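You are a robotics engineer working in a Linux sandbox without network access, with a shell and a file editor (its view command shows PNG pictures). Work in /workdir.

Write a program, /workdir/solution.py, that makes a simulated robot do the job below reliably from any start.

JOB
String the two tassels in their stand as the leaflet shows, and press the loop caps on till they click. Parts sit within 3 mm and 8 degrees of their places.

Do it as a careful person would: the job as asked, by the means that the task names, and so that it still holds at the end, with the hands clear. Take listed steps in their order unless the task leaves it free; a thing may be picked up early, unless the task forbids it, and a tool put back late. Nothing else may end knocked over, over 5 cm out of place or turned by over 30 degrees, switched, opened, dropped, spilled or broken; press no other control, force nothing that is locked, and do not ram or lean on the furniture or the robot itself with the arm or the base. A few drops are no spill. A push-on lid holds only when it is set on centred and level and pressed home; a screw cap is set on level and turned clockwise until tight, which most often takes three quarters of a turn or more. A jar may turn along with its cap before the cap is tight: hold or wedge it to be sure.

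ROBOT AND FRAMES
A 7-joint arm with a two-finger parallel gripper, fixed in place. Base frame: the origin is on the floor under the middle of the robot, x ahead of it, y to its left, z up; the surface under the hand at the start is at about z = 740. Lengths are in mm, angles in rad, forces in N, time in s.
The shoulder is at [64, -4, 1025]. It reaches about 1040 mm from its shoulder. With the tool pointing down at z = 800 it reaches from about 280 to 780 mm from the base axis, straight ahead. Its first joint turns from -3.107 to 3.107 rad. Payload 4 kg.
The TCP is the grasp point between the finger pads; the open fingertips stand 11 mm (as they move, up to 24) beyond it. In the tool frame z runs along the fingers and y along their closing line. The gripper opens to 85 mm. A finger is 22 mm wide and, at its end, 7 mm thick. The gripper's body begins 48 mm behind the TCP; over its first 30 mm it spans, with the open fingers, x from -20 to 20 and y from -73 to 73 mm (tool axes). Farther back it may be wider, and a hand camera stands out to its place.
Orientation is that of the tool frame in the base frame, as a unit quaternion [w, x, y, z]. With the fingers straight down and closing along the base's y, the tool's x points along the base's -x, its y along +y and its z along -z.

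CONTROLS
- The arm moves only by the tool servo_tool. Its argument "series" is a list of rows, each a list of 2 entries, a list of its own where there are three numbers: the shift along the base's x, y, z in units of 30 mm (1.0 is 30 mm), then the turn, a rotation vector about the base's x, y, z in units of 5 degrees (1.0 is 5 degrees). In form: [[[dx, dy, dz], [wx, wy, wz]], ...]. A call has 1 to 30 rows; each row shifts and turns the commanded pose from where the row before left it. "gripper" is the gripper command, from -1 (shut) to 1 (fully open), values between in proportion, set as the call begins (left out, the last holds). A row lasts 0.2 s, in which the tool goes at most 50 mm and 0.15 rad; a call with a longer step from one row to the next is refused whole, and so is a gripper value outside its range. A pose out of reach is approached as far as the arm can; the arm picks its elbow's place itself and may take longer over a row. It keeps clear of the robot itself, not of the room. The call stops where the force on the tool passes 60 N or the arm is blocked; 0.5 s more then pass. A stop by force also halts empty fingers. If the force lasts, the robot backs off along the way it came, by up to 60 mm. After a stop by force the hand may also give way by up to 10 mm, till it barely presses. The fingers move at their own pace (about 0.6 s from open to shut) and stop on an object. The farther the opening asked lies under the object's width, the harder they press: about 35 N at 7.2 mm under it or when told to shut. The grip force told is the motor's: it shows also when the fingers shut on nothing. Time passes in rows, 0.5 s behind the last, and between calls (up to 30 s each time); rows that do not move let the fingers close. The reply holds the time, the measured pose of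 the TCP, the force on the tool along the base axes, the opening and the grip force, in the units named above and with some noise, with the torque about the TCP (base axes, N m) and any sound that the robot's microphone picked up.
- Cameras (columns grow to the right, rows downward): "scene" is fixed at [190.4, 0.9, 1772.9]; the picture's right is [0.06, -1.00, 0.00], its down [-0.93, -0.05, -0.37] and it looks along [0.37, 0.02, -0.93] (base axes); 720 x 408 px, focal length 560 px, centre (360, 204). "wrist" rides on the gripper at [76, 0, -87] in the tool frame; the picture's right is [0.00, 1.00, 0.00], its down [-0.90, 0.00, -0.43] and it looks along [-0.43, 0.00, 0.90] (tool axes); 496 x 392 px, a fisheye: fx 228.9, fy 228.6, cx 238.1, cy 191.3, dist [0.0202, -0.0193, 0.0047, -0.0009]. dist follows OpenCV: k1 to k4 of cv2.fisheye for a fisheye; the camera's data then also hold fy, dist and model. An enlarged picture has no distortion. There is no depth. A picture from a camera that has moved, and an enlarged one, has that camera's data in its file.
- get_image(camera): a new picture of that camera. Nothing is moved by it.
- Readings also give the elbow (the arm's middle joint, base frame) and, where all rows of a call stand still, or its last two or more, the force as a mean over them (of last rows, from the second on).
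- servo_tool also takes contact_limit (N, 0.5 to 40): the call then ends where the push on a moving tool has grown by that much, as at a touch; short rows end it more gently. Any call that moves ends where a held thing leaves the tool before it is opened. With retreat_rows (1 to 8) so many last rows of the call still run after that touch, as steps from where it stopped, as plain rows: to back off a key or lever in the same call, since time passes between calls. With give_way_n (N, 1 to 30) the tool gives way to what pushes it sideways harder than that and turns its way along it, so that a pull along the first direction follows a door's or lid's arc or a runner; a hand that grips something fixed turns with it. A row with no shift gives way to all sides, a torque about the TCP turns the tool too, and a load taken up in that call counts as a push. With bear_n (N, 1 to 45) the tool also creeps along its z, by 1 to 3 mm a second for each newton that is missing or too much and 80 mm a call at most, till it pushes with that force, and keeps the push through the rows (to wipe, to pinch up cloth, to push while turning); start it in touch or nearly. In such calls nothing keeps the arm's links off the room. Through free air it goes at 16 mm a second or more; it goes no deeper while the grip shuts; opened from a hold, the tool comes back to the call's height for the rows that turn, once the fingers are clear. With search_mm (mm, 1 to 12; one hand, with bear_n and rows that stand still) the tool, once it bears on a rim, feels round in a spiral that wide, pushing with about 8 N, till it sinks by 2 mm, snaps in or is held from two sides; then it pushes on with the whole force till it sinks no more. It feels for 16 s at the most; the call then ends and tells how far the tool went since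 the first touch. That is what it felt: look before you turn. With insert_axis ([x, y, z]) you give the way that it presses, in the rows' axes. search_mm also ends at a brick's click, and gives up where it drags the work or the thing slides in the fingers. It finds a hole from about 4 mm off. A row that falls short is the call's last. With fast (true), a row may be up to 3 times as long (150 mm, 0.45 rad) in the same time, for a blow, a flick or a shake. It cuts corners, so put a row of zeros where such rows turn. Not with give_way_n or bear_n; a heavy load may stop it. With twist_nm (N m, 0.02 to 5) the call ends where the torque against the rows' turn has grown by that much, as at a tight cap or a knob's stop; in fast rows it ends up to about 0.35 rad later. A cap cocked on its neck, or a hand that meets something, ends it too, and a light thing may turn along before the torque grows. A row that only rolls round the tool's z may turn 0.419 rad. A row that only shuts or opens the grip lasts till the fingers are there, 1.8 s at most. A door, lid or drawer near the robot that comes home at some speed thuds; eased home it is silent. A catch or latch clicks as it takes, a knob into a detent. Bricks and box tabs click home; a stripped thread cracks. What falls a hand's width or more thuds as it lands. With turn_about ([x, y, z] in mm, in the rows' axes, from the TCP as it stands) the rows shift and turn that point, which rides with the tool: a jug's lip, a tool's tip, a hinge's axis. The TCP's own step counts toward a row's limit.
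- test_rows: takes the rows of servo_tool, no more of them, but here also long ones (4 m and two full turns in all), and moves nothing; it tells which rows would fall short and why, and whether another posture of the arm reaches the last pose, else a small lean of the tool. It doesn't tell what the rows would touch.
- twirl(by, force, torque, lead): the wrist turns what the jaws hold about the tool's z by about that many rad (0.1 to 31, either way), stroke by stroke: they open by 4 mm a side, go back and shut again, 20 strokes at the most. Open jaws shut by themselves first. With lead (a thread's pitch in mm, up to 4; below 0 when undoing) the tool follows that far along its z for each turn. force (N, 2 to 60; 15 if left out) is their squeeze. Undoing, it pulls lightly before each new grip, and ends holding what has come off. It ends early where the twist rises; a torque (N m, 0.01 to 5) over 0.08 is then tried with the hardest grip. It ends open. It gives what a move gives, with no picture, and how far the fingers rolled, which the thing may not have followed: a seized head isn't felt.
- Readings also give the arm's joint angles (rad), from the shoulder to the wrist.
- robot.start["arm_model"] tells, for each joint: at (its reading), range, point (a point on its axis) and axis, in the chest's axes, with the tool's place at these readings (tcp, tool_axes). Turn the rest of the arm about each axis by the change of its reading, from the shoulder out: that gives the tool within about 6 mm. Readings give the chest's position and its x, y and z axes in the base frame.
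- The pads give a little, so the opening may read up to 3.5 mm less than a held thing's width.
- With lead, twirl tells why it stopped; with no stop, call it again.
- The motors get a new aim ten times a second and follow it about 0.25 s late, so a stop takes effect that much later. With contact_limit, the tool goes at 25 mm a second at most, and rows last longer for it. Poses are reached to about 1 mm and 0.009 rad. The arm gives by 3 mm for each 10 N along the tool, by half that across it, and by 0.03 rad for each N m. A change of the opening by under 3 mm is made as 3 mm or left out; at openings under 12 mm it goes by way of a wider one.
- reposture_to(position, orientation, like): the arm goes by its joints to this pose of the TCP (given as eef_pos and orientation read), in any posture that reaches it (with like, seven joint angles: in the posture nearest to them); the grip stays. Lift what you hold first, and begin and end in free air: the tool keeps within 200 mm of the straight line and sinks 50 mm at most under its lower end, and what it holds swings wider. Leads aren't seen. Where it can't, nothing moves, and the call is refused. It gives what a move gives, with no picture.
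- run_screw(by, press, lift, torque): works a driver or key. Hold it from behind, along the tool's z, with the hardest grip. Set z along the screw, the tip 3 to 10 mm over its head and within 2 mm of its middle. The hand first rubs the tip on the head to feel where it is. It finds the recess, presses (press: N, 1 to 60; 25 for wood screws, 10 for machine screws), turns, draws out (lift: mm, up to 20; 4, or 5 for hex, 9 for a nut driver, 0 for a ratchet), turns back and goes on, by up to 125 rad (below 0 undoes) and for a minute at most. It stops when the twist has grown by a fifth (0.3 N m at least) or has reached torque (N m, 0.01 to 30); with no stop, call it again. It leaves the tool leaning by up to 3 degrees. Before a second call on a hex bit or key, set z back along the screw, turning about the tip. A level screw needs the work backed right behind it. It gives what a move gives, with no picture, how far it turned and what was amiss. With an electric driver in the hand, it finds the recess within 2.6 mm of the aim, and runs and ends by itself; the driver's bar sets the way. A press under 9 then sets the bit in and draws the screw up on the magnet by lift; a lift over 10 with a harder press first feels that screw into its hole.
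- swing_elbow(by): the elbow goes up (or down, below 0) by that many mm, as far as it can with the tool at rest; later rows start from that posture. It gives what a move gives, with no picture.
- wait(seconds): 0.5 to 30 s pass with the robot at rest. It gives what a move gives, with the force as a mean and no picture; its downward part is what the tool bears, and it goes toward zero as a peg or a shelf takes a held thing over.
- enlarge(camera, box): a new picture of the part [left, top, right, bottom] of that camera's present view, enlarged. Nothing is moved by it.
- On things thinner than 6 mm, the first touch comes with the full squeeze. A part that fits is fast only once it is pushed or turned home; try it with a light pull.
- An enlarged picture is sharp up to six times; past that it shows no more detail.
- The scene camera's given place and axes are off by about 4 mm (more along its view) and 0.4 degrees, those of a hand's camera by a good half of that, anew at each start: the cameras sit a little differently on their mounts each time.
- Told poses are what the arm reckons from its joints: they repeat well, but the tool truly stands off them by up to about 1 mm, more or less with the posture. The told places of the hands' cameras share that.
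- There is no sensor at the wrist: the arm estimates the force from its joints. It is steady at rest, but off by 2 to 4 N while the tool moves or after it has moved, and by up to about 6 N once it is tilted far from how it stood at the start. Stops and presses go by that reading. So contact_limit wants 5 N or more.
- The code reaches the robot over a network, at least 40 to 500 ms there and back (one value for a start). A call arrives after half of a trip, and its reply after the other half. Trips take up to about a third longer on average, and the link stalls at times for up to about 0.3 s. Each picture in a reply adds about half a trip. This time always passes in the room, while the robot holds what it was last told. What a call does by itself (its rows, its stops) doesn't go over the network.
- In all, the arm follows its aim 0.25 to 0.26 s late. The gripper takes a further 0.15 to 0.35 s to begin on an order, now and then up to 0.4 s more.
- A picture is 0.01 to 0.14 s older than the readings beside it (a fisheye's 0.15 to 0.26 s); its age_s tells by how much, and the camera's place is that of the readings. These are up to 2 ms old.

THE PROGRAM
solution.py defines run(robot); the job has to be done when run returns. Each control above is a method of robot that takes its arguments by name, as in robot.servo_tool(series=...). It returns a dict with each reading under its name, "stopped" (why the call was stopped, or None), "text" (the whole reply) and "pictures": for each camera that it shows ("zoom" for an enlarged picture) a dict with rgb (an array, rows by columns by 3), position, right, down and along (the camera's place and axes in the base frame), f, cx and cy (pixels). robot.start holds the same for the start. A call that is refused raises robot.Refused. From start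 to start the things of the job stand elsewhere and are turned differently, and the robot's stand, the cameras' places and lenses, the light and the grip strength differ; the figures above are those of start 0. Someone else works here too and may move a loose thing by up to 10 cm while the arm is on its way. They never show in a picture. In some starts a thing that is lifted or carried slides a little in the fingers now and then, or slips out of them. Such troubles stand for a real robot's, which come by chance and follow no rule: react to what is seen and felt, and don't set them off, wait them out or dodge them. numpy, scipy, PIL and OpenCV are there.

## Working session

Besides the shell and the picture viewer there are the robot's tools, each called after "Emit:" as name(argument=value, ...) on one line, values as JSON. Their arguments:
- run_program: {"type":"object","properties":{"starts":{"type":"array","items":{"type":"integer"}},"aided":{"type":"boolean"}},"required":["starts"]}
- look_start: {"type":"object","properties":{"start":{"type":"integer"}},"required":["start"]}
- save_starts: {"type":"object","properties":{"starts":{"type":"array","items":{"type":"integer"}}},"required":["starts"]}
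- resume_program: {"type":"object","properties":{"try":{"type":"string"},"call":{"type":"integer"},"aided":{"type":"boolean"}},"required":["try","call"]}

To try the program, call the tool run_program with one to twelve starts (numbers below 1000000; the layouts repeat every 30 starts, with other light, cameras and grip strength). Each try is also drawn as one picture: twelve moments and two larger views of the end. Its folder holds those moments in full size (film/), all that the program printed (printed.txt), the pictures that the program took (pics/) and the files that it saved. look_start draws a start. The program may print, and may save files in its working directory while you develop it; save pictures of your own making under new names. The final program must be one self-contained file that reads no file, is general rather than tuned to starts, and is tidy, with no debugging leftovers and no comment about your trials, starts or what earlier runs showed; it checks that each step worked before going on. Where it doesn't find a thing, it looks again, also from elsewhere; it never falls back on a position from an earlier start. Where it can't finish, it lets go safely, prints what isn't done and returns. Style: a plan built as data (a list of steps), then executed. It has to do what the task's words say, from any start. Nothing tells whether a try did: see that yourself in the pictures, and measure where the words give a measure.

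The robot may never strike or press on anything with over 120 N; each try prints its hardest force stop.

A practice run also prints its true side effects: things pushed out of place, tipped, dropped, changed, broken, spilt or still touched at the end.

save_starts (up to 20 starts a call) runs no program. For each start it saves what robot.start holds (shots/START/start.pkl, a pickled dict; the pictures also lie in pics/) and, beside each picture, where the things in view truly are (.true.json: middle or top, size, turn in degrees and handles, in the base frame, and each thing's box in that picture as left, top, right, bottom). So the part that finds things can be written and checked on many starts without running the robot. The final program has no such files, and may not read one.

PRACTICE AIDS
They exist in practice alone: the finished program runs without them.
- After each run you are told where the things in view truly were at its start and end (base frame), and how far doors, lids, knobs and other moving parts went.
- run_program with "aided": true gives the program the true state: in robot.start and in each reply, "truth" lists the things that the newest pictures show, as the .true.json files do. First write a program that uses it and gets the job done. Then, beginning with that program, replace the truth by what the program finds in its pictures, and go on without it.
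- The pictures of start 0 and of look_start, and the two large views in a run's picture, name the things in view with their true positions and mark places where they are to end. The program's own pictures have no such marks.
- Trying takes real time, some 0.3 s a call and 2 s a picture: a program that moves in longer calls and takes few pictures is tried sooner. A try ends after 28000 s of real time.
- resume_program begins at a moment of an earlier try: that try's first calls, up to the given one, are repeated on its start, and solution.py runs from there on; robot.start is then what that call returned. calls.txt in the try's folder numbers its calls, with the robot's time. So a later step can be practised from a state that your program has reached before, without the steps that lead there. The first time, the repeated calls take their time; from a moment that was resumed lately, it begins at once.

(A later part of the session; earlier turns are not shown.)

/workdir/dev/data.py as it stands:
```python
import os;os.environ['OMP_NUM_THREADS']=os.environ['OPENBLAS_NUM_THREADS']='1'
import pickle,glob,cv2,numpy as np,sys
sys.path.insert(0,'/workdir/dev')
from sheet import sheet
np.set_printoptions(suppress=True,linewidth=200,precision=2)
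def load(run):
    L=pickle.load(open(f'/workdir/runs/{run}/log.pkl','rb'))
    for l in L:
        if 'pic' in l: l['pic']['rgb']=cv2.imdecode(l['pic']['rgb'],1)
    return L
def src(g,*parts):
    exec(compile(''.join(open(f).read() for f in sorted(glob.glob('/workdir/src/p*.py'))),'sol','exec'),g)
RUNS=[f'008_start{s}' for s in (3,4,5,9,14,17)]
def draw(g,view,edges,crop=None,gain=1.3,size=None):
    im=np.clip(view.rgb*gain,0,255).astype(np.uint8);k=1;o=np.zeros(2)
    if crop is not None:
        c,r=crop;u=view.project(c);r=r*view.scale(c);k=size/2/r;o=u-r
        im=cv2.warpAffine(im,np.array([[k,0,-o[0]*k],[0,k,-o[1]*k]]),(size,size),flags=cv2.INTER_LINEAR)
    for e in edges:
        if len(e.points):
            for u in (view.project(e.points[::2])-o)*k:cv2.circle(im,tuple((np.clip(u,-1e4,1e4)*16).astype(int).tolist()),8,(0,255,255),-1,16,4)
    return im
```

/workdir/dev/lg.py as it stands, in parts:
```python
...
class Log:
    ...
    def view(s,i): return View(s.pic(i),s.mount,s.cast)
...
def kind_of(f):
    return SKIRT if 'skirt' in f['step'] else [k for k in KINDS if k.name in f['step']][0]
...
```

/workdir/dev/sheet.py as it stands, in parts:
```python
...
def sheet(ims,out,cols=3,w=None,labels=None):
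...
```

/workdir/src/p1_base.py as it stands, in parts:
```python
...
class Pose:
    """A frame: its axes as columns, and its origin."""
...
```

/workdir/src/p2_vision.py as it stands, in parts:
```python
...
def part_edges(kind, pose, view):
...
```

Emit:
run_program(starts=[40,41,42,43,45,46,47,48,49,60,61,62], aided=true)

```text
start 40: the program ran to its end; ended at 451 s after 316 calls; force stops 0; side effects: tassel bell0 is still touched; picture: runs/017_start40/film.png
truly, at the start (base frame, mm): tassel skirt middle [696.0, 296.0, 841.0], turned -165.0 degrees; ruff middle [627.0, 126.0, 755.0], turned 13.0 degrees; bell mould middle [433.0, 179.0, 759.0], turned -49.0 degrees; collar middle [691.0, 55.0, 753.0], turned -38.0 degrees; ball mould middle [501.0, 190.0, 762.0], turned 52.0 degrees; disc bead middle [301.0, -16.0, 744.0], turned 165.0 degrees; small bead middle [716.0, 4.0, 757.0], turned 55.0 degrees; tassel skirt middle [613.0, -462.0, 841.0], turned 87.0 degrees; ruff middle [705.0, -148.0, 755.0], turned -46.0 degrees; bell mould middle [298.0, -322.0, 755.0], turned 41.0 degrees; collar middle [415.0, -260.0, 744.0], turned -85.0 degrees; ball mould middle [535.0, -249.0, 762.0], turned -172.0 degrees; disc bead middle [722.0, -413.0, 753.0], turned 4.0 degrees; small bead middle [467.0, -296.0, 757.0], turned -59.0 degrees; loop cap middle [669.0, 222.0, 757.0], turned -91.0 degrees; loop cap middle [498.0, -366.0, 757.0], turned -133.0 degrees
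truly, at the end (base frame, mm): tassel skirt middle [523.0, -50.0, 861.0], turned 111.0 degrees; ruff middle [524.0, -50.0, 847.0], turned 22.0 degrees; bell mould middle [439.0, 152.0, 929.0], turned -40.0 degrees; collar middle [691.0, 55.0, 753.0], turned -38.0 degrees; ball mould middle [501.0, 190.0, 762.0], turned 52.0 degrees; disc bead middle [301.0, -16.0, 744.0], turned 165.0 degrees; small bead middle [716.0, 4.0, 757.0], turned 55.0 degrees; tassel skirt middle [523.0, -181.0, 861.0], turned 157.0 degrees; ruff middle [523.0, -180.0, 847.0], turned -136.0 degrees; bell mould middle [298.0, -322.0, 755.0], turned 41.0 degrees; collar middle [415.0, -260.0, 744.0], turned -85.0 degrees; ball mould middle [535.0, -249.0, 762.0], turned -172.0 degrees; disc bead middle [722.0, -413.0, 753.0], turned 4.0 degrees; small bead middle [467.0, -296.0, 757.0], turned -59.0 degrees; loop cap middle [669.0, 222.0, 757.0], turned -91.0 degrees; loop cap middle [498.0, -366.0, 757.0], turned -133.0 degrees
string the left bell mould: a move was cut short (None)
string the left bell mould: a move was cut short (None)
string the left bell mould: a move was cut short (None)
string the left bell mould: a move was cut short (None)
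string the left bell mould: a move was cut short (None)
string the left bell mould: a move was cut short (None)
string the left bell mould: a move was cut short (None)
string the left bell mould: a move was cut short (None)
string the left bell mould: a move was cut short (None)
string the left bell mould: a move was cut short (None)
take the hand clear: a move was cut short (None)
take the hand clear: a move was cut short (None)
take the hand clear: a move was cut short (None)
take the hand clear: a move was cut short (None)
take the hand clear: a move was cut short (None)
take the hand clear: a move was cut short (None)
take the hand clear: a move was cut short (None)
take the hand clear: a move was cut short (None)
take the hand clear: a move was cut short (None)
take the hand clear: a move was cut short (None)
Not done: string the left bell mould; string the right bell mould; string the left collar; string the right collar; string the left ball mould; string the right ball mould; string the left disc bead; string the right disc bead; string the left small bead; string the right small bead; set the left loop cap on; press the left loop cap on; set the right loop cap on; press the right loop cap on

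start 41: the program ran to its end; ended at 1214 s after 996 calls; force stops 0; side effects: none; picture: runs/017_start41/film.png
truly, at the start (base frame, mm): tassel skirt middle [526.0, 161.0, 841.0], turned -13.0 degrees; ruff middle [711.0, -85.0, 755.0], turned 83.0 degrees; bell mould middle [459.0, 175.0, 763.0], turned 102.0 degrees; collar middle [622.0, 76.0, 753.0], turned -90.0 degrees; ball mould middle [700.0, 61.0, 762.0], turned -138.0 degrees; disc bead middle [675.0, 154.0, 753.0], turned 119.0 degrees; small bead middle [728.0, 112.0, 757.0], turned 72.0 degrees; tassel skirt middle [603.0, -535.0, 841.0], turned 141.0 degrees; ruff middle [698.0, -501.0, 755.0], turned -102.0 degrees; bell mould middle [380.0, -252.0, 755.0], turned -19.0 degrees; collar middle [477.0, -263.0, 753.0], turned -174.0 degrees; ball mould middle [576.0, -443.0, 762.0], turned 179.0 degrees; disc bead middle [592.0, -379.0, 753.0], turned 86.0 degrees; small bead middle [688.0, -245.0, 757.0], turned -103.0 degrees; loop cap middle [426.0, 124.0, 748.0], turned 89.0 degrees; loop cap middle [408.0, -318.0, 748.0], turned 108.0 degrees
truly, at the end (base frame, mm): tassel skirt middle [525.0, -50.0, 861.0], turned -133.0 degrees; ruff middle [525.0, -50.0, 847.0], turned 163.0 degrees; bell mould middle [524.0, -50.0, 868.0], turned 33.0 degrees; collar middle [525.0, -50.0, 887.0], turned -127.0 degrees; ball mould middle [525.0, -51.0, 905.0], turned -150.0 degrees; disc bead middle [524.0, -50.0, 923.0], turned 98.0 degrees; small bead middle [522.0, -180.0, 936.0], turned 44.0 degrees; tassel skirt middle [523.0, -181.0, 861.0], turned -150.0 degrees; ruff middle [523.0, -181.0, 847.0], turned -83.0 degrees; bell mould middle [523.0, -181.0, 868.0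], turned -64.0 degrees; collar middle [522.0, -181.0, 887.0], turned 120.0 degrees; ball mould middle [524.0, -181.0, 905.0], turned -165.0 degrees; disc bead middle [522.0, -181.0, 923.0], turned 94.0 degrees; small bead middle [525.0, -50.0, 936.0], turned -81.0 degrees; loop cap middle [525.0, -50.0, 961.0], turned 90.0 degrees; loop cap middle [523.0, -181.0, 961.0], turned 90.0 degrees
string the right bell mould: the bell mould is no longer where it was
Both tassels are strung, and both caps have clicked.

start 42: the program ran to its end; ended at 1235 s after 1020 calls; force stops 0; side effects: none; picture: runs/017_start42/film.png
truly, at the start (base frame, mm): tassel skirt middle [568.0, 376.0, 841.0], turned -10.0 degrees; ruff middle [469.0, 520.0, 754.0], turned 178.0 degrees; bell mould middle [373.0, 206.0, 755.0], turned 25.0 degrees; collar middle [407.0, 365.0, 744.0], turned 60.0 degrees; ball mould middle [666.0, 224.0, 762.0], turned -30.0 degrees; disc bead middle [710.0, 111.0, 753.0], turned -109.0 degrees; small bead middle [564.0, 478.0, 757.0], turned 91.0 degrees; tassel skirt middle [668.0, 47.0, 841.0], turned -70.0 degrees; ruff middle [340.0, -150.0, 746.0], turned 112.0 degrees; bell mould middle [734.0, -210.0, 763.0], turned -129.0 degrees; collar middle [460.0, -334.0, 753.0], turned 95.0 degrees; ball mould middle [509.0, -109.0, 762.0], turned 126.0 degrees; disc bead middle [704.0, -276.0, 753.0], turned 60.0 degrees; small bead middle [575.0, -154.0, 757.0], turned -134.0 degrees; loop cap middle [656.0, 352.0, 757.0], turned -178.0 degrees; loop cap middle [629.0, -193.0, 757.0], turned -19.0 degrees
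truly, at the end (base frame, mm): tassel skirt middle [524.0, 19.0, 861.0], turned 5.0 degrees; ruff middle [524.0, 18.0, 847.0], turned 68.0 degrees; bell mould middle [523.0, 149.0, 868.0], turned -57.0 degrees; collar middle [524.0, 150.0, 887.0], turned 31.0 degrees; ball mould middle [524.0, 149.0, 905.0], turned -12.0 degrees; disc bead middle [523.0, 149.0, 923.0], turned -91.0 degrees; small bead middle [523.0, 19.0, 936.0], turned 52.0 degrees; tassel skirt middle [523.0, 149.0, 861.0], turned -11.0 degrees; ruff middle [523.0, 149.0, 847.0], turned 93.0 degrees; bell mould middle [524.0, 20.0, 868.0], turned -138.0 degrees; collar middle [524.0, 19.0, 887.0], turned 150.0 degrees; ball mould middle [523.0, 19.0, 905.0], turned 118.0 degrees; disc bead middle [524.0, 19.0, 923.0], turned -9.0 degrees; small bead middle [523.0, 149.0, 936.0], turned -100.0 degrees; loop cap middle [523.0, 149.0, 961.0], turned 90.0 degrees; loop cap middle [524.0, 19.0, 961.0], turned 90.0 degrees
string the right collar: a move was cut short (stopped in row 11: the held thing left the tool; the commanded pose is now the measured one)
Both tassels are strung, and both caps have clicked.

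start 43: the program ran to its end; ended at 1226 s after 991 calls; force stops 0; side effects: none; picture: runs/017_start43/film.png
truly, at the start (base frame, mm): tassel skirt middle [645.0, 496.0, 841.0], turned -48.0 degrees; ruff middle [664.0, 46.0, 755.0], turned -12.0 degrees; bell mould middle [678.0, 301.0, 763.0], turned -44.0 degrees; collar middle [491.0, 412.0, 753.0], turned 11.0 degrees; ball mould middle [678.0, 229.0, 762.0], turned -136.0 degrees; disc bead middle [491.0, 514.0, 753.0], turned -52.0 degrees; small bead middle [607.0, 272.0, 757.0], turned -76.0 degrees; tassel skirt middle [709.0, -148.0, 841.0], turned -41.0 degrees; ruff middle [619.0, -222.0, 755.0], turned -134.0 degrees; bell mould middle [542.0, -198.0, 763.0], turned -106.0 degrees; collar middle [374.0, -160.0, 744.0], turned 123.0 degrees; ball mould middle [481.0, -91.0, 762.0], turned -45.0 degrees; disc bead middle [619.0, -52.0, 753.0], turned 37.0 degrees; small bead middle [697.0, -234.0, 757.0], turned 3.0 degrees; loop cap middle [405.0, 326.0, 748.0], turned -78.0 degrees; loop cap middle [723.0, 7.0, 757.0], turned -157.0 degrees
truly, at the end (base frame, mm): tassel skirt middle [524.0, 19.0, 861.0], turned -30.0 degrees; ruff middle [524.0, 148.0, 847.0], turned 17.0 degrees; bell mould middle [523.0, 148.0, 868.0], turned -130.0 degrees; collar middle [524.0, 149.0, 887.0], turned -21.0 degrees; ball mould middle [524.0, 148.0, 905.0], turned -52.0 degrees; disc bead middle [524.0, 19.0, 923.0], turned 165.0 degrees; small bead middle [523.0, 149.0, 936.0], turned -93.0 degrees; tassel skirt middle [524.0, 148.0, 861.0], turned -58.0 degrees; ruff middle [524.0, 19.0, 847.0], turned -133.0 degrees; bell mould middle [524.0, 19.0, 868.0], turned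 -105.0 degrees; collar middle [524.0, 18.0, 887.0], turned 79.0 degrees; ball mould middle [523.0, 18.0, 905.0], turned -94.0 degrees; disc bead middle [523.0, 148.0, 923.0], turned -44.0 degrees; small bead middle [523.0, 19.0, 936.0], turned 26.0 degrees; loop cap middle [524.0, 149.0, 961.0], turned 90.0 degrees; loop cap middle [524.0, 19.0, 961.0], turned 90.0 degrees
Both tassels are strung, and both caps have clicked.

start 45: the program ran to its end; ended at 1243 s after 970 calls; force stops 0; side effects: none; picture: runs/017_start45/film.png
truly, at the start (base frame, mm): tassel skirt middle [567.0, 401.0, 841.0], turned -70.0 degrees; ruff middle [427.0, 579.0, 746.0], turned -72.0 degrees; bell mould middle [491.0, 473.0, 763.0], turned 71.0 degrees; collar middle [638.0, 485.0, 753.0], turned 108.0 degrees; ball mould middle [650.0, 334.0, 762.0], turned -98.0 degrees; disc bead middle [578.0, 311.0, 753.0], turned 26.0 degrees; small bead middle [732.0, 343.0, 757.0], turned -9.0 degrees; tassel skirt middle [695.0, -242.0, 841.0], turned -125.0 degrees; ruff middle [687.0, 101.0, 755.0], turned -142.0 degrees; bell mould middle [722.0, -148.0, 763.0], turned 76.0 degrees; collar middle [472.0, -286.0, 753.0], turned -112.0 degrees; ball mould middle [673.0, -26.0, 762.0], turned 115.0 degrees; disc bead middle [473.0, -145.0, 753.0], turned 82.0 degrees; small bead middle [725.0, -69.0, 757.0], turned 100.0 degrees; loop cap middle [637.0, 420.0, 757.0], turned -93.0 degrees; loop cap middle [454.0, -77.0, 757.0], turned -81.0 degrees
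truly, at the end (base frame, mm): tassel skirt middle [523.0, 199.0, 861.0], turned -134.0 degrees; ruff middle [523.0, 69.0, 847.0], turned -141.0 degrees; bell mould middle [523.0, 199.0, 868.0], turned 51.0 degrees; collar middle [524.0, 200.0, 887.0], turned 90.0 degrees; ball mould middle [523.0, 199.0, 905.0], turned -108.0 degrees; disc bead middle [523.0, 200.0, 923.0], turned 105.0 degrees; small bead middle [523.0, 199.0, 936.0], turned -10.0 degrees; tassel skirt middle [523.0, 69.0, 861.0], turned -44.0 degrees; ruff middle [523.0, 199.0, 847.0], turned -161.0 degrees; bell mould middle [524.0, 69.0, 868.0], turned 119.0 degrees; collar middle [523.0, 69.0, 887.0], turned -69.0 degrees; ball mould middle [523.0, 69.0, 905.0], turned 132.0 degrees; disc bead middle [524.0, 69.0, 923.0], turned 78.0 degrees; small bead middle [523.0, 70.0, 936.0], turned 120.0 degrees; loop cap middle [523.0, 200.0, 961.0], turned 90.0 degrees; loop cap middle [523.0, 69.0, 961.0], turned 90.0 degrees
Both tassels are strung, and both caps have clicked.

start 46: the program ran to its end; ended at 1328 s after 957 calls; force stops 0; side effects: none; picture: runs/017_start46/film.png
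truly, at the start (base frame, mm): tassel skirt middle [751.0, 242.0, 841.0], turned 122.0 degrees; ruff middle [533.0, 320.0, 755.0], turned 105.0 degrees; bell mould middle [490.0, 500.0, 761.0], turned -44.0 degrees; collar middle [681.0, 232.0, 753.0], turned -31.0 degrees; ball mould middle [727.0, 348.0, 762.0], turned -117.0 degrees; disc bead middle [606.0, 438.0, 753.0], turned 107.0 degrees; small bead middle [417.0, 316.0, 748.0], turned -18.0 degrees; tassel skirt middle [739.0, 47.0, 841.0], turned -77.0 degrees; ruff middle [440.0, 241.0, 746.0], turned -26.0 degrees; bell mould middle [734.0, -106.0, 763.0], turned -99.0 degrees; collar middle [554.0, -166.0, 753.0], turned -49.0 degrees; ball mould middle [668.0, -68.0, 762.0], turned 151.0 degrees; disc bead middle [369.0, -184.0, 744.0], turned -80.0 degrees; small bead middle [608.0, -82.0, 757.0], turned 127.0 degrees; loop cap middle [702.0, 401.0, 757.0], turned -161.0 degrees; loop cap middle [678.0, -304.0, 757.0], turned 113.0 degrees
truly, at the end (base frame, mm): tassel skirt middle [573.0, 19.0, 861.0], turned 106.0 degrees; ruff middle [573.0, 19.0, 847.0], turned 172.0 degrees; bell mould middle [574.0, 19.0, 868.0], turned -31.0 degrees; collar middle [573.0, 149.0, 887.0], turned 39.0 degrees; ball mould middle [573.0, 19.0, 905.0], turned 165.0 degrees; disc bead middle [574.0, 149.0, 923.0], turned 89.0 degrees; small bead middle [574.0, 19.0, 936.0], turned -58.0 degrees; tassel skirt middle [574.0, 149.0, 861.0], turned 23.0 degrees; ruff middle [574.0, 149.0, 847.0], turned 5.0 degrees; bell mould middle [574.0, 149.0, 868.0], turned -77.0 degrees; collar middle [574.0, 19.0, 887.0], turned -31.0 degrees; ball mould middle [574.0, 149.0, 905.0], turned 87.0 degrees; disc bead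 middle [574.0, 19.0, 923.0], turned 7.0 degrees; small bead middle [574.0, 149.0, 936.0], turned 95.0 degrees; loop cap middle [574.0, 149.0, 961.0], turned 90.0 degrees; loop cap middle [573.0, 19.0, 961.0], turned 90.0 degrees
string the right ruff: the ruff is no longer where it was
Both tassels are strung, and both caps have clicked.

start 47: the program ran to its end; ended at 1188 s after 1060 calls; force stops 0; side effects: none; picture: runs/017_start47/film.png
truly, at the start (base frame, mm): tassel skirt middle [689.0, 253.0, 841.0], turned 89.0 degrees; ruff middle [541.0, 195.0, 755.0], turned 31.0 degrees; bell mould middle [420.0, 60.0, 755.0], turned 134.0 degrees; collar middle [743.0, -45.0, 753.0], turned 4.0 degrees; ball mould middle [675.0, 181.0, 762.0], turned 61.0 degrees; disc bead middle [737.0, 27.0, 753.0], turned -130.0 degrees; small bead middle [698.0, 132.0, 757.0], turned -12.0 degrees; tassel skirt middle [748.0, -281.0, 841.0], turned 113.0 degrees; ruff middle [683.0, -561.0, 755.0], turned -74.0 degrees; bell mould middle [422.0, -470.0, 755.0], turned -130.0 degrees; collar middle [727.0, -495.0, 753.0], turned -162.0 degrees; ball mould middle [658.0, -408.0, 762.0], turned -25.0 degrees; disc bead middle [730.0, -186.0, 753.0], turned -14.0 degrees; small bead middle [637.0, -496.0, 757.0], turned 88.0 degrees; loop cap middle [496.0, -56.0, 757.0], turned -111.0 degrees; loop cap middle [487.0, -320.0, 749.0], turned 123.0 degrees
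truly, at the end (base frame, mm): tassel skirt middle [574.0, -230.0, 861.0], turned 79.0 degrees; ruff middle [574.0, -101.0, 847.0], turned -1.0 degrees; bell mould middle [575.0, -100.0, 868.0], turned 54.0 degrees; collar middle [574.0, -100.0, 887.0], turned -14.0 degrees; ball mould middle [574.0, -101.0, 905.0], turned -48.0 degrees; disc bead middle [574.0, -230.0, 923.0], turned -160.0 degrees; small bead middle [575.0, -101.0, 936.0], turned -33.0 degrees; tassel skirt middle [575.0, -100.0, 861.0], turned 165.0 degrees; ruff middle [574.0, -229.0, 847.0], turned -78.0 degrees; bell mould middle [574.0, -230.0, 868.0], turned -99.0 degrees; collar middle [574.0, -229.0, 887.0], turned -88.0 degrees; ball mould middle [575.0, -230.0, 905.0], turned -14.0 degrees; disc bead middle [575.0, -100.0, 923.0], turned -14.0 degrees; small bead middle [574.0, -229.0, 936.0], turned 108.0 degrees; loop cap middle [575.0, -100.0, 961.0], turned 90.0 degrees; loop cap middle [574.0, -229.0, 961.0], turned 90.0 degrees
string the right ruff: the ruff is no longer where it was
string the left collar: a move was cut short (stopped in row 3: the held thing left the tool; the commanded pose is now the measured one)
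string the left collar: a move was cut short (stopped in row 10: the held thing left the tool; the commanded pose is now the measured one)
Both tassels are strung, and both caps have clicked.

start 48: the program ran to its end; ended at 1286 s after 992 calls; force stops 0; side effects: none; picture: runs/017_start48/film.png
truly, at the start (base frame, mm): tassel skirt middle [634.0, 507.0, 841.0], turned -15.0 degrees; ruff middle [317.0, 288.0, 746.0], turned 30.0 degrees; bell mould middle [722.0, 358.0, 763.0], turned -163.0 degrees; collar middle [461.0, 237.0, 753.0], turned -100.0 degrees; ball mould middle [592.0, -61.0, 762.0], turned -51.0 degrees; disc bead middle [704.0, 474.0, 753.0], turned -3.0 degrees; small bead middle [716.0, 208.0, 757.0], turned -95.0 degrees; tassel skirt middle [715.0, -14.0, 841.0], turned -7.0 degrees; ruff middle [638.0, -127.0, 755.0], turned -20.0 degrees; bell mould middle [721.0, -196.0, 763.0], turned 105.0 degrees; collar middle [645.0, -258.0, 753.0], turned 146.0 degrees; ball mould middle [662.0, 221.0, 762.0], turned 85.0 degrees; disc bead middle [422.0, -115.0, 744.0], turned 34.0 degrees; small bead middle [666.0, -68.0, 757.0], turned -64.0 degrees; loop cap middle [477.0, 492.0, 757.0], turned -148.0 degrees; loop cap middle [714.0, 139.0, 757.0], turned -7.0 degrees
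truly, at the end (base frame, mm): tassel skirt middle [525.0, 19.0, 861.0], turned 17.0 degrees; ruff middle [524.0, 149.0, 847.0], turned 59.0 degrees; bell mould middle [523.0, 148.0, 868.0], turned -174.0 degrees; collar middle [524.0, 149.0, 887.0], turned -83.0 degrees; ball mould middle [524.0, 19.0, 905.0], turned -134.0 degrees; disc bead middle [525.0, 19.0, 923.0], turned -120.0 degrees; small bead middle [523.0, 149.0, 936.0], turned -23.0 degrees; tassel skirt middle [523.0, 149.0, 861.0], turned 59.0 degrees; ruff middle [526.0, 19.0, 847.0], turned -67.0 degrees; bell mould middle [524.0, 19.0, 868.0], turned 147.0 degrees; collar middle [526.0, 19.0, 887.0], turned -157.0 degrees; ball mould middle [523.0, 148.0, 905.0], turned 101.0 degrees; disc bead middle [523.0, 149.0, 923.0], turned 19.0 degrees; small bead middle [524.0, 18.0, 936.0], turned -56.0 degrees; loop cap middle [525.0, 19.0, 961.0], turned 90.0 degrees; loop cap middle [523.0, 149.0, 961.0], turned 90.0 degrees
stand a skirt in the right socket: a move was cut short (stopped in row 16: the held thing left the tool; the commanded pose is now the measured one)
Both tassels are strung, and both caps have clicked.

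start 49: the program ran to its end; ended at 1217 s after 967 calls; force stops 0; side effects: none; picture: runs/017_start49/film.png
truly, at the start (base frame, mm): tassel skirt middle [652.0, 451.0, 841.0], turned -37.0 degrees; ruff middle [509.0, 402.0, 755.0], turned 107.0 degrees; bell mould middle [641.0, 350.0, 763.0], turned 11.0 degrees; collar middle [535.0, 478.0, 753.0], turned 85.0 degrees; ball mould middle [705.0, 76.0, 762.0], turned 154.0 degrees; disc bead middle [720.0, 462.0, 753.0], turned 4.0 degrees; small bead middle [486.0, 510.0, 757.0], turned 31.0 degrees; tassel skirt middle [674.0, -164.0, 841.0], turned -126.0 degrees; ruff middle [706.0, -247.0, 755.0], turned -20.0 degrees; bell mould middle [350.0, -197.0, 755.0], turned 144.0 degrees; collar middle [541.0, -280.0, 753.0], turned 60.0 degrees; ball mould middle [515.0, -117.0, 762.0], turned -62.0 degrees; disc bead middle [699.0, -59.0, 753.0], turned 98.0 degrees; small bead middle [490.0, -329.0, 757.0], turned 156.0 degrees; loop cap middle [408.0, 346.0, 748.0], turned -33.0 degrees; loop cap middle [432.0, -118.0, 748.0], turned 83.0 degrees
truly, at the end (base frame, mm): tassel skirt middle [524.0, 148.0, 861.0], turned -8.0 degrees; ruff middle [524.0, 148.0, 847.0], turned 88.0 degrees; bell mould middle [524.0, 149.0, 868.0], turned -7.0 degrees; collar middle [523.0, 149.0, 887.0], turned 54.0 degrees; ball mould middle [524.0, 149.0, 905.0], turned 90.0 degrees; disc bead middle [525.0, 20.0, 923.0], turned -116.0 degrees; small bead middle [524.0, 149.0, 936.0], turned 2.0 degrees; tassel skirt middle [525.0, 20.0, 861.0], turned -58.0 degrees; ruff middle [525.0, 20.0, 847.0], turned -20.0 degrees; bell mould middle [524.0, 20.0, 868.0], turned -84.0 degrees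; collar middle [525.0, 20.0, 887.0], turned 70.0 degrees; ball mould middle [525.0, 20.0, 905.0], turned -68.0 degrees; disc bead middle [524.0, 148.0, 923.0], turned 109.0 degrees; small bead middle [525.0, 21.0, 936.0], turned -164.0 degrees; loop cap middle [524.0, 149.0, 961.0], turned 90.0 degrees; loop cap middle [525.0, 20.0, 961.0], turned 90.0 degrees
Both tassels are strung, and both caps have clicked.

start 60: the program ran to its end; ended at 1491 s after 1049 calls; force stops 0; side effects: none; picture: runs/017_start60/film.png
truly, at the start (base frame, mm): tassel skirt middle [686.0, 401.0, 841.0], turned 144.0 degrees; ruff middle [381.0, 112.0, 746.0], turned 17.0 degrees; bell mould middle [390.0, 248.0, 755.0], turned 59.0 degrees; collar middle [572.0, 325.0, 753.0], turned 143.0 degrees; ball mould middle [603.0, -138.0, 762.0], turned 32.0 degrees; disc bead middle [587.0, 142.0, 753.0], turned -63.0 degrees; small bead middle [668.0, 148.0, 757.0], turned 77.0 degrees; ruff middle [512.0, -311.0, 755.0], turned 162.0 degrees; bell mould middle [672.0, -336.0, 763.0], turned 110.0 degrees; collar middle [630.0, -218.0, 753.0], turned 151.0 degrees; ball mould middle [693.0, 47.0, 762.0], turned -108.0 degrees; disc bead middle [708.0, -16.0, 753.0], turned 12.0 degrees; small bead middle [436.0, -153.0, 748.0], turned 81.0 degrees; loop cap middle [505.0, 222.0, 757.0], turned 13.0 degrees; loop cap middle [723.0, -242.0, 757.0], turned 40.0 degrees; tassel stand middle [524.0, -16.0, 768.0], turned -90.0 degrees
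truly, at the end (base frame, mm): tassel skirt middle [524.0, -81.0, 861.0], turned 150.0 degrees; ruff middle [523.0, 49.0, 847.0], turned 98.0 degrees; bell mould middle [522.0, 49.0, 868.0], turned 100.0 degrees; collar middle [523.0, 50.0, 887.0], turned 130.0 degrees; ball mould middle [523.0, -81.0, 905.0], turned -88.0 degrees; disc bead middle [524.0, -82.0, 923.0], turned -29.0 degrees; small bead middle [524.0, -81.0, 936.0], turned -163.0 degrees; tassel skirt middle [523.0, 49.0, 861.0], turned -19.0 degrees; ruff middle [524.0, -81.0, 847.0], turned 160.0 degrees; bell mould middle [524.0, -82.0, 868.0], turned 109.0 degrees; collar middle [524.0, -81.0, 887.0], turned 164.0 degrees; ball mould middle [523.0, 50.0, 905.0], turned -109.0 degrees; disc bead middle [523.0, 49.0, 923.0], turned 22.0 degrees; small bead middle [522.0, 49.0, 936.0], turned 61.0 degrees; loop cap middle [523.0, 49.0, 961.0], turned -90.0 degrees; loop cap middle [524.0, -81.0, 961.0], turned 90.0 degrees
string the left disc bead: a move was cut short (stopped in row 3: the held thing left the tool; the commanded pose is now the measured one)
string the left small bead: a move was cut short (stopped in row 9: the held thing left the tool; the commanded pose is now the measured one)
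Both tassels are strung, and both caps have clicked.

start 61: the program ran to its end; ended at 1551 s after 1020 calls; force stops 0; side effects: none; picture: runs/017_start61/film.png
truly, at the start (base frame, mm): tassel skirt middle [705.0, 313.0, 841.0], turned -80.0 degrees; ruff middle [708.0, 79.0, 755.0], turned 155.0 degrees; bell mould middle [528.0, 135.0, 763.0], turned 28.0 degrees; collar middle [570.0, 307.0, 753.0], turned -108.0 degrees; ball mould middle [458.0, 145.0, 753.0], turned -22.0 degrees; disc bead middle [434.0, 68.0, 744.0], turned -73.0 degrees; small bead middle [482.0, 230.0, 750.0], turned -110.0 degrees; tassel skirt middle [719.0, -183.0, 841.0], turned 41.0 degrees; ruff middle [493.0, -261.0, 754.0], turned 29.0 degrees; bell mould middle [362.0, -289.0, 755.0], turned -117.0 degrees; collar middle [590.0, -345.0, 753.0], turned -28.0 degrees; ball mould middle [614.0, -469.0, 762.0], turned -3.0 degrees; disc bead middle [708.0, -404.0, 753.0], turned -109.0 degrees; small bead middle [703.0, -324.0, 757.0], turned -24.0 degrees; loop cap middle [636.0, 80.0, 757.0], turned 107.0 degrees; loop cap middle [644.0, -197.0, 757.0], turned 117.0 degrees
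truly, at the end (base frame, mm): tassel skirt middle [574.0, -131.0, 861.0], turned -77.0 degrees; ruff middle [573.0, -1.0, 847.0], turned 145.0 degrees; bell mould middle [574.0, -1.0, 868.0], turned 33.0 degrees; collar middle [573.0, -131.0, 887.0], turned 35.0 degrees; ball mould middle [458.0, 145.0, 753.0], turned -22.0 degrees; disc bead middle [434.0, 68.0, 744.0], turned -73.0 degrees; small bead middle [482.0, 230.0, 750.0], turned -110.0 degrees; tassel skirt middle [574.0, -1.0, 861.0], turned 121.0 degrees; ruff middle [574.0, -130.0, 847.0], turned -172.0 degrees; bell mould middle [574.0, -130.0, 868.0], turned -42.0 degrees; collar middle [574.0, 0.0, 887.0], turned 1.0 degrees; ball mould middle [614.0, -469.0, 762.0], turned -3.0 degrees; disc bead middle [708.0, -404.0, 753.0], turned -109.0 degrees; small bead middle [703.0, -324.0, 757.0], turned -24.0 degrees; loop cap middle [636.0, 80.0, 757.0], turned 107.0 degrees; loop cap middle [644.0, -197.0, 757.0], turned 118.0 degrees
stand a skirt in the left socket: the tassel skirt caught on its way in
stand a skirt in the left socket: the tassel skirt caught on its way in
string the left collar: a move was cut short (stopped in row 15: the held thing left the tool; the commanded pose is now the measured one)
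string the left collar: the fingers did not close on the collar as expected
string the left collar: the fingers did not close on the collar as expected
string the left collar: the collar is no longer where it was
string the left collar: the fingers did not close on the collar as expected
string the left collar: the fingers did not close on the collar as expected
string the left collar: the fingers did not close on the collar as expected
string the right collar: the fingers did not close on the collar as expected
string the right collar: a move was cut short (stopped in row 3: the held thing left the tool; the commanded pose is now the measured one)
string the right collar: the collar has left the fingers
string the left ball mould: the ball mould is no longer where it was
string the left ball mould: the ball mould is no longer where it was
string the left ball mould: the ball mould is no longer where it was
string the left ball mould: the ball mould is no longer where it was
string the left ball mould: the ball mould is no longer where it was
string the left ball mould: the ball mould is no longer where it was
string the left ball mould: the ball mould is no longer where it was
string the left ball mould: the ball mould is no longer where it was
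string the left ball mould: the ball mould is no longer where it was
string the left ball mould: the ball mould is no longer where it was
Not done: string the left ball mould; string the right ball mould; string the left disc bead; string the right disc bead; string the left small bead; string the right small bead; set the left loop cap on; press the left loop cap on; set the right loop cap on; press the right loop cap on

start 62: the program ran to its end; ended at 1293 s after 954 calls; force stops 0; side effects: none; picture: runs/017_start62/film.png
truly, at the start (base frame, mm): tassel skirt middle [669.0, 359.0, 841.0], turned 146.0 degrees; ruff middle [563.0, 519.0, 755.0], turned 109.0 degrees; bell mould middle [681.0, 259.0, 763.0], turned -152.0 degrees; collar middle [504.0, 374.0, 753.0], turned -51.0 degrees; ball mould middle [695.0, 536.0, 762.0], turned -57.0 degrees; disc bead middle [398.0, 313.0, 744.0], turned -49.0 degrees; small bead middle [392.0, 360.0, 748.0], turned -132.0 degrees; tassel skirt middle [652.0, -2.0, 841.0], turned -136.0 degrees; ruff middle [470.0, -69.0, 755.0], turned 153.0 degrees; bell mould middle [686.0, 86.0, 763.0], turned -71.0 degrees; collar middle [458.0, 8.0, 753.0], turned 179.0 degrees; ball mould middle [404.0, -16.0, 753.0], turned -96.0 degrees; disc bead middle [621.0, -74.0, 753.0], turned 150.0 degrees; small bead middle [555.0, 7.0, 757.0], turned -73.0 degrees; loop cap middle [559.0, 597.0, 757.0], turned -106.0 degrees; loop cap middle [566.0, -39.0, 757.0], turned -112.0 degrees
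truly, at the end (base frame, mm): tassel skirt middle [524.0, 249.0, 861.0], turned -175.0 degrees; ruff middle [525.0, 249.0, 847.0], turned 91.0 degrees; bell mould middle [524.0, 249.0, 868.0], turned 139.0 degrees; collar middle [525.0, 249.0, 887.0], turned -31.0 degrees; ball mould middle [524.0, 119.0, 905.0], turned -86.0 degrees; disc bead middle [524.0, 248.0, 923.0], turned -78.0 degrees; small bead middle [524.0, 249.0, 936.0], turned -140.0 degrees; tassel skirt middle [524.0, 119.0, 861.0], turned -67.0 degrees; ruff middle [524.0, 118.0, 847.0], turned 114.0 degrees; bell mould middle [525.0, 119.0, 868.0], turned -109.0 degrees; collar middle [525.0, 118.0, 887.0], turned 140.0 degrees; ball mould middle [524.0, 248.0, 905.0], turned -137.0 degrees; disc bead middle [524.0, 118.0, 923.0], turned 168.0 degrees; small bead middle [524.0, 119.0, 936.0], turned -79.0 degrees; loop cap middle [524.0, 119.0, 961.0], turned 90.0 degrees; loop cap middle [524.0, 249.0, 961.0], turned 90.0 degrees
Both tassels are strung, and both caps have clicked.
```

```bash
cd /workdir && grep -A10 'STEP string the left bell' runs/017_start40/trace.txt | cut -c1-260; cd dev; cat > t25.py <<'E'
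from lg import *
L=Log('017_start40');n=[i for i,c in enumerate(L.calls) if c[0]=='test_rows'][-1]
for i in range(n-2,n+6): r=L.calls[i][2];print(i,L.calls[i][0],r.get('eef_pos'),r.get('joint angles'),[l for l in r['text'].split('\n') if 'short' in l or 'row' in l])
E
python t25.py; cd ..; grep -v -E 'low_way|stopped|reposture' runs/017_start61/trace.txt | head -32 | cut -c1-170; grep -A6 'STEP string the left ball' runs/017_start61/trace.txt | cut -c1-200; grep -h calibrate runs/01[2-7]*/trace.txt | cut -c1-110 | awk '{$1="";$2="";print}' | sed 's/array//g; s/dtype=float32//; s/), (.*)) / /' | paste - - - -
```

```text
255 STEP string the left bell mould t 360.5 13
264   measure [-174.5  295.2   10.1] tilt 16 err [-0.8 -1.   0.1] tilt 16 yaw -49.0 m 0.81
264   grasp phi 38.0 spot [-7.5 -0.  -4.5] hand [-29.4  51.5   7.7] t 0.2 m 0.0
276   pick open 42.0 shift [0.9 0.9 0. ] m 0.95
276   low_way n 31 z [823, 913, 967, 967, 967, 967, 985] t 0.0 m 0.0
278   FAIL line_up a move was cut short (None) [0.81, 0.95]
296 STEP take the hand clear t 422.9 12
274 servo_tool [425.8, 181.7, 768.6] [1.808, 1.279, 1.033, 2.314, 0.853, -0.094, -2.707] []
275 servo_tool [422.5, 175.2, 818.3] [1.824, 1.115, 1.084, 2.358, 0.895, -0.01, -2.62] []
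276 test_rows None None ['every row is in reach']
277 servo_tool [432.7, 154.0, 938.3] [1.932, 0.679, 1.391, 2.435, 1.11, 0.073, -2.29] ["out of reach, approached as far as the arm can: row 9 (row 9: the arm would meet the robot's body; short by 12.0 mm and 0.035 rad)"]
278 wait [432.7, 153.9, 938.2] [1.932, 0.679, 1.391, 2.435, 1.11, 0.072, -2.292] []
279 servo_tool [432.7, 154.0, 939.0] [1.934, 0.672, 1.391, 2.435, 1.11, 0.079, -2.288] ["out of reach, approached as far as the arm can: row 1 (row 1: the arm would meet the robot's body; short by 13.0 mm and 0.0 rad)"]
280 wait [432.7, 153.8, 939.0] [1.934, 0.674, 1.391, 2.435, 1.11, 0.079, -2.288] []
281 servo_tool [432.7, 153.8, 939.0] [1.934, 0.674, 1.391, 2.435, 1.11, 0.079, -2.288] ["out of reach, approached as far as the arm can: row 1 (row 1: the arm would meet the robot's body; short by 13.0 mm and 0.0 rad)"]
0 STEP find the stand and the parts t 0.0 
13   calibrate (array([-0.3, -1.6,  2.1]), array([-1.6, -0.8,  2.5], dtype=float32)) m 1.0
48 STEP stand a skirt in the left socket t 67.7 16
57   measure [  61.8 -114.6   35. ] tilt 0 err [-2.2  3.6 -0. ] tilt 0 yaw 41.0 m 0.9
57   grasp phi 56.0 spot [ 0.  0. -8.] hand [-15.3  56.    0. ] t 0.2 m 0.0
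69   pick open 43.2 shift [ 0.6  1.6 -0. ] m 0.92
79   look_at_held slid [-0.4 -0.4  0.2] turned [-0.1  0.4 -0.2] err [-1.4  1.1  4.4] tilt 1 yaw 106.0 m 0.89
79   locate_socket [ 0.6 64.7 38.4] m 0.53
84   line_up [-0.3  0.3 21.1] hand [49.6 55.6  0.2] j [-1.3  1.4 -1.4  2.   1.1  0.4  0.4] F [-0.3, 1.4, -1.8] m 0.92
86   lower [ 1.4  0.5 15.4] F [2.0, 0.7, -0.9] m 0.0
98   look_at_held slid [-0.3 -0.   0.3] turned [ 0.1  0.6 -0. ] err [-1.1  1.2  4.1] tilt 1 yaw 106.0 m 0.9
98   locate_socket [-0.3 64.4 38.5] m 0.53
101   line_up [ 0.2 -0.1 20.6] hand [49.6 55.   0.2] j [-1.3  1.4 -1.4  2.   1.2  0.4  0.4] F [-0.2, 3.6, -0.2] m 0.9
103   lower [ 1.3 -0.3 19.5] F [0.6, 3.6, 0.4] m 0.0
105   grasp phi 55.9 spot [-0. -0. -8.] hand [45.9 55.8  0.1] t 0.8 m 0.0
113   lay_down [-99.3 306.1  37.5] m 0.0
122   measure [-99. 303.  35.] tilt 0 err [-3.4  0.2 -0. ] tilt 0 yaw 82.0 m 0.89
122   grasp phi 56.0 spot [-0. -0. -8.] hand [ 5.7 56.  -0. ] t 0.5 m 0.0
134   pick open 43.2 shift [ 0.  -1.1 -0. ] m 0.87
144   look_at_held slid [-0.4 -0.2  0.3] turned [-0.4 -0.1 -0.8] err [-2.9  1.5  0.7] tilt 1 yaw 121.0 m 0.91
144   locate_socket [ 1.4 65.  35.8] m 0.71
149   line_up [ 0.2  0.1 21.1] hand [44.5 56.1  0.9] j [ 0.1  1.   0.9  2.1  1.4 -1.6 -0.4] F [-1.4, 3.1, -0.9] m 0.91
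150   lower [-0.1 -0.6  7.4] F [-0.7, 2.2, -0.9] m 0.0
151   lower [ 0.1 -0.4  2.3] F [0.8, 1.9, 1.0] m 0.0
166   inspect ok [ 0.6  0.3 -2.7] tilt 0.8 twist 13.9 err [-3.2  2.9 -2.8] tilt 0 yaw 121.0 m 0.74
166 STEP stand a skirt in the right socket t 271.9 16
175   measure [ 48.4 379.3  35. ] tilt 0 err [-4.5  1.3 -0. ] tilt 0 yaw -80.0 m 0.87
175   grasp phi 56.0 spot [-0.  0. -8.] hand [26.1 56.   0. ] t 0.2 m 0.0
188   pick open 43.2 shift [-0.3  1.  -0. ] m 0.89
199   look_at_held slid [-0.5  0.1  0.3] turned [-0.1  0.6 -0.3] err [-1.4  2.5  2.3] tilt 0 yaw -77.0 m 0.9
199   locate_socket [  1.5 -63.6  36.6] m 0.67
201   line_up [ 0.   0.3 20.5] hand [28.8 55.4  0.3] j [-0.9  0.8 -0.2  2.1  1.5 -0.8 -0.3] F [-1.8, 2.5, -0.6] m 0.9
775 STEP string the left ball mould t 1191.8 8
784   measure [-199.   211.3    4.5] tilt 0 err [-3.9 -0.   0.5] tilt 0 yaw -22.0 m 1.0
784   grasp phi 38.0 spot [-1.5  0.  -8. ] hand [70.2 38.   0. ] t 0.2 m 0.0
790   FAIL pick the ball mould is no longer where it was [0.07]
790   FAIL line_up the ball mould is no longer where it was [0.99, 1.0, 0.07]
800   inspect NONE [ 1.4 -0.1 -6.1] tilt 0.4 twist 0.6 err [ 112.8 -143.6  145.9] tilt 0 yaw -22.0 m 0.24
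809   measure [-199.5  211.4    4.5] tilt 0 err [-4.3  0.   0.5] tilt 0 yaw -22.0 m 0.85
  (([ 2.9, -1. , -1.6] m 1.0	  (([2.4, 1.7, 2.1] m 1.0	  (([ 1.9, 1.8, -4.5] m 1.0	  (([ 1. , 0.1, -6.1] m 1.0
  (([ 3.7, -1.9, 4.5] m 1.0	  (([ 1.4, -0.6, -3.1] m 1.0	  (([-2. , 0.6, 0.1] m 1.0	  (([-0.2, -1.7, -6.4] m 0.99
  (([-0. , 0.5, -2. ] m 0.99	  (([-1. , 2.3, -4.9] m 1.0	  (([ 0.4, -0.5, -0.1] m 1.0	  (([ 1. , -0.4, -2.8] m 1.0
  (([ 2. , 1.4, -4.4] m 0.97	  (([ 0.8, 0.5, -0.5] m 1.0	  (([ 1. , 0.1, -5.8] m 0.99	  (([ 1.2, -1.6, 2.1] m 1.0
  (([ 0.8, -0.9, -0.4] m 1.0	  (([ 1.7, -0. , 0.8] m 1.0	  (([ 0.2, -0.1, 0.3] m 1.0	  (([0.9, 0. , 3.1] m 0.98
  (([ 2.2, -1. , -2. ] m 0.99	  (([ 1.4, 0.4, -3.1] m 1.0	  (([ 0.5, -0.1, 3.8] m 0.99	  (([1.7, 0. , 0.6] m 1.0
  (([ 1. , -0.2, -2.6] m 0.99	  (([ 2.2, -0.9, -1.9] m 1.0	  (([ 1.9, -0.1, -1.8] m 1.0	  (([0.9, 0.1, 5.7] m 1.0
  (([ 1.2, -0.7, -1.9] m 1.0	  (([ 2.2, -0.9, -2.2] m 1.0	  (([3.8, 0.7, 4.6] m 1.0	  (([-0.2, 0.1, 5. ] m 1.0
  (([ 0. , -0.4, -0. ] m 0.99	  (([-1.2, -0.9, 3.5] m 1.0	  (([1.5, 0.6, 2. ] m 1.0	  (([ 1.5, -1.3, -0.1] m 1.0
  (([ 3. , -1.6, -1.8] m 0.98	  (([ 1.5, -3.2, 5.1] m 1.0	  (([ 0.6, -2.4, 1.6] m 0.99	  (([ 2.9, 1.6, -1.5] m 1.0
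  (([ 1.4, -0.9, -0.3] m 1.0	  (([-0.8, 0.6, 3.3] m 1.0	  (([-1.9, -0.8, 0.6] m 1.0	  (([ 0.3, -1.5, -0.7] m 0.99
  (([-0.3, -1.6, 2.1] m 1.0	  (([ 0.3, -1.4, 3.5] m 1.0		
```

```bash
cd /workdir/dev; cat > t26.py <<'E'
from lg import *
import os
for f in sorted(glob.glob('../shots/*/start.pkl')):
    s=pickle.load(open(f,'rb'));print(f.split('/')[-2],np.round(s['pictures']['scene']['position']),end=' | ')
print()
L=Log('017_start61');ims=[];lab=[]
for f in [f for f in L.fits if 'pick' in f['st'] and 380<f['call']<800][:12]:
    k=kind_of(f);v=L.view(f['views'][0]);P=Pose(*f['out']);ims.append(draw(0,v,part_edges(k,P,v),(P(k.middle),40),size=300));lab.append(f"{f['call']} {f['match']:.2f}")
sheet(ims,'../a.png',4,1200,lab)
E
timeout 200 python t26.py; grep -h -o "(row [0-9]*: [^;]*;" ../runs/01[2-7]*/trace.txt | sed 's/row [0-9]*//' | sort | uniq -c; grep -A40 'STEP string the left collar' ../runs/017_start61/trace.txt | grep -v -E 'line_up|inspect|low_way|reposture' | cut -c1-150
```

```text
0 [ 190.    1. 1773.] | 1 [ 257.  163. 1794.] | 10 [ 211.   76. 1841.] | 11 [ 205. -208. 2175.] | 12 [ 330.  213. 1853.] | 13 [ 346. -570. 1472.] | 14 [ 458. -168. 1804.] | 15 [ 179.  367. 1798.] | 16 [ 298.  238. 1859.] | 17 [ 377.  -99. 1885.] | 18 [ 153.  305. 1785.] | 19 [  62.  459. 2123.] | 2 [ 353.  179. 1761.] | 3 [ 311. -783. 1378.] | 4 [ 174.  327. 2180.] | 5 [ 375.   36. 1768.] | 6 [ 345.  -37. 1815.] | 7 [ 234. -129. 1835.] | 8 [ 315. -333. 1804.] | 9 [ 332.  -88. 1885.] | 
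      1 (: joint 1, 5 at its end (1 is at the shoulder);
      1 (: joint 3, 5 at its end (1 is at the shoulder);
      7 (: joint 4 at its end (1 is at the shoulder);
     13 (: joint 4, 6 at its end (1 is at the shoulder);
     28 (: joint 6 at its end (1 is at the shoulder);
      4 (: joint 6, 7 at its end (1 is at the shoulder);
417 STEP string the left collar t 683.7 10
426   measure [-86.4 373.7   4.5] tilt 0 err [-4.2  1.   0.5] tilt 0 yaw -108.0 m 1.0
426   grasp phi 38.0 spot [-9.   0.  -2.5] hand [31.3 38.   0. ] t 0.1 m 0.0
438   pick open 28.1 shift [-0.2  0.4 -0. ] m 1.0
440   stopped servo_tool stopped in row 15: the held thing left the tool; the commanded pose is now the measured one [538.9, 94.4, 852.6] [-1.7, 0.0, 
460   measure [ -67.7 -275.     4.5] tilt 0 err [-1.8  4.4  0.5] tilt 0 yaw -28.0 m 1.0
460   grasp phi 38.0 spot [-9.  -0.  -2.5] hand [-32.8  38.    0. ] t 0.0 m 0.0
470   FAIL pick the fingers did not close on the collar as expected [0.86]
489   measure [ -67.  -275.8    4.5] tilt 0 err [-2.   3.6  0.5] tilt 0 yaw -30.0 m 1.0
489   grasp phi 38.0 spot [-9.  -0.  -2.5] hand [-32.8  38.   -0. ] t 0.0 m 0.0
500   FAIL pick the fingers did not close on the collar as expected [0.89]
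519   measure [ -67.  -277.3    4.5] tilt 0 err [-2.1  4.1  0.5] tilt 0 yaw -32.0 m 1.0
519   grasp phi 38.0 spot [-9.   0.  -2.5] hand [-33.  38.   0.] t 0.0 m 0.0
525   FAIL pick the collar is no longer where it was [0.0]
544   measure None m 0.0
553   measure [-118.9 -321.4    4.5] tilt 0 err [-1.7  4.7  0.5] tilt 0 yaw -28.0 m 1.0
553   grasp phi 38.0 spot [-9.   0.  -2.5] hand [-39.1  38.    0. ] t 0.0 m 0.0
563   FAIL pick the fingers did not close on the collar as expected [0.89]
582   measure [-119.9 -324.5    4.5] tilt 0 err [-1.7  4.6  0.5] tilt 0 yaw -36.0 m 1.0
582   grasp phi 38.0 spot [-9.   0.  -2.5] hand [-39.4  38.    0. ] t 0.0 m 0.0
592   FAIL pick the fingers did not close on the collar as expected [0.83]
611   measure [-118.9 -325.     4.5] tilt 0 err [-1.7  4.1  0.5] tilt 0 yaw -38.0 m 1.0
611   grasp phi 38.0 spot [-9.   0.  -2.5] hand [-39.3  38.    0. ] t 0.0 m 0.0
623   FAIL pick the fingers did not close on the collar as expected [0.85]
642   measure [-118.2 -326.3    4.5] tilt 0 err [-1.   3.8  0.5] tilt 0 yaw -39.0 m 1.0
642   grasp phi 38.0 spot [-9.   0.  -2.5] hand [-39.4  38.    0. ] t 0.0 m 0.0
```

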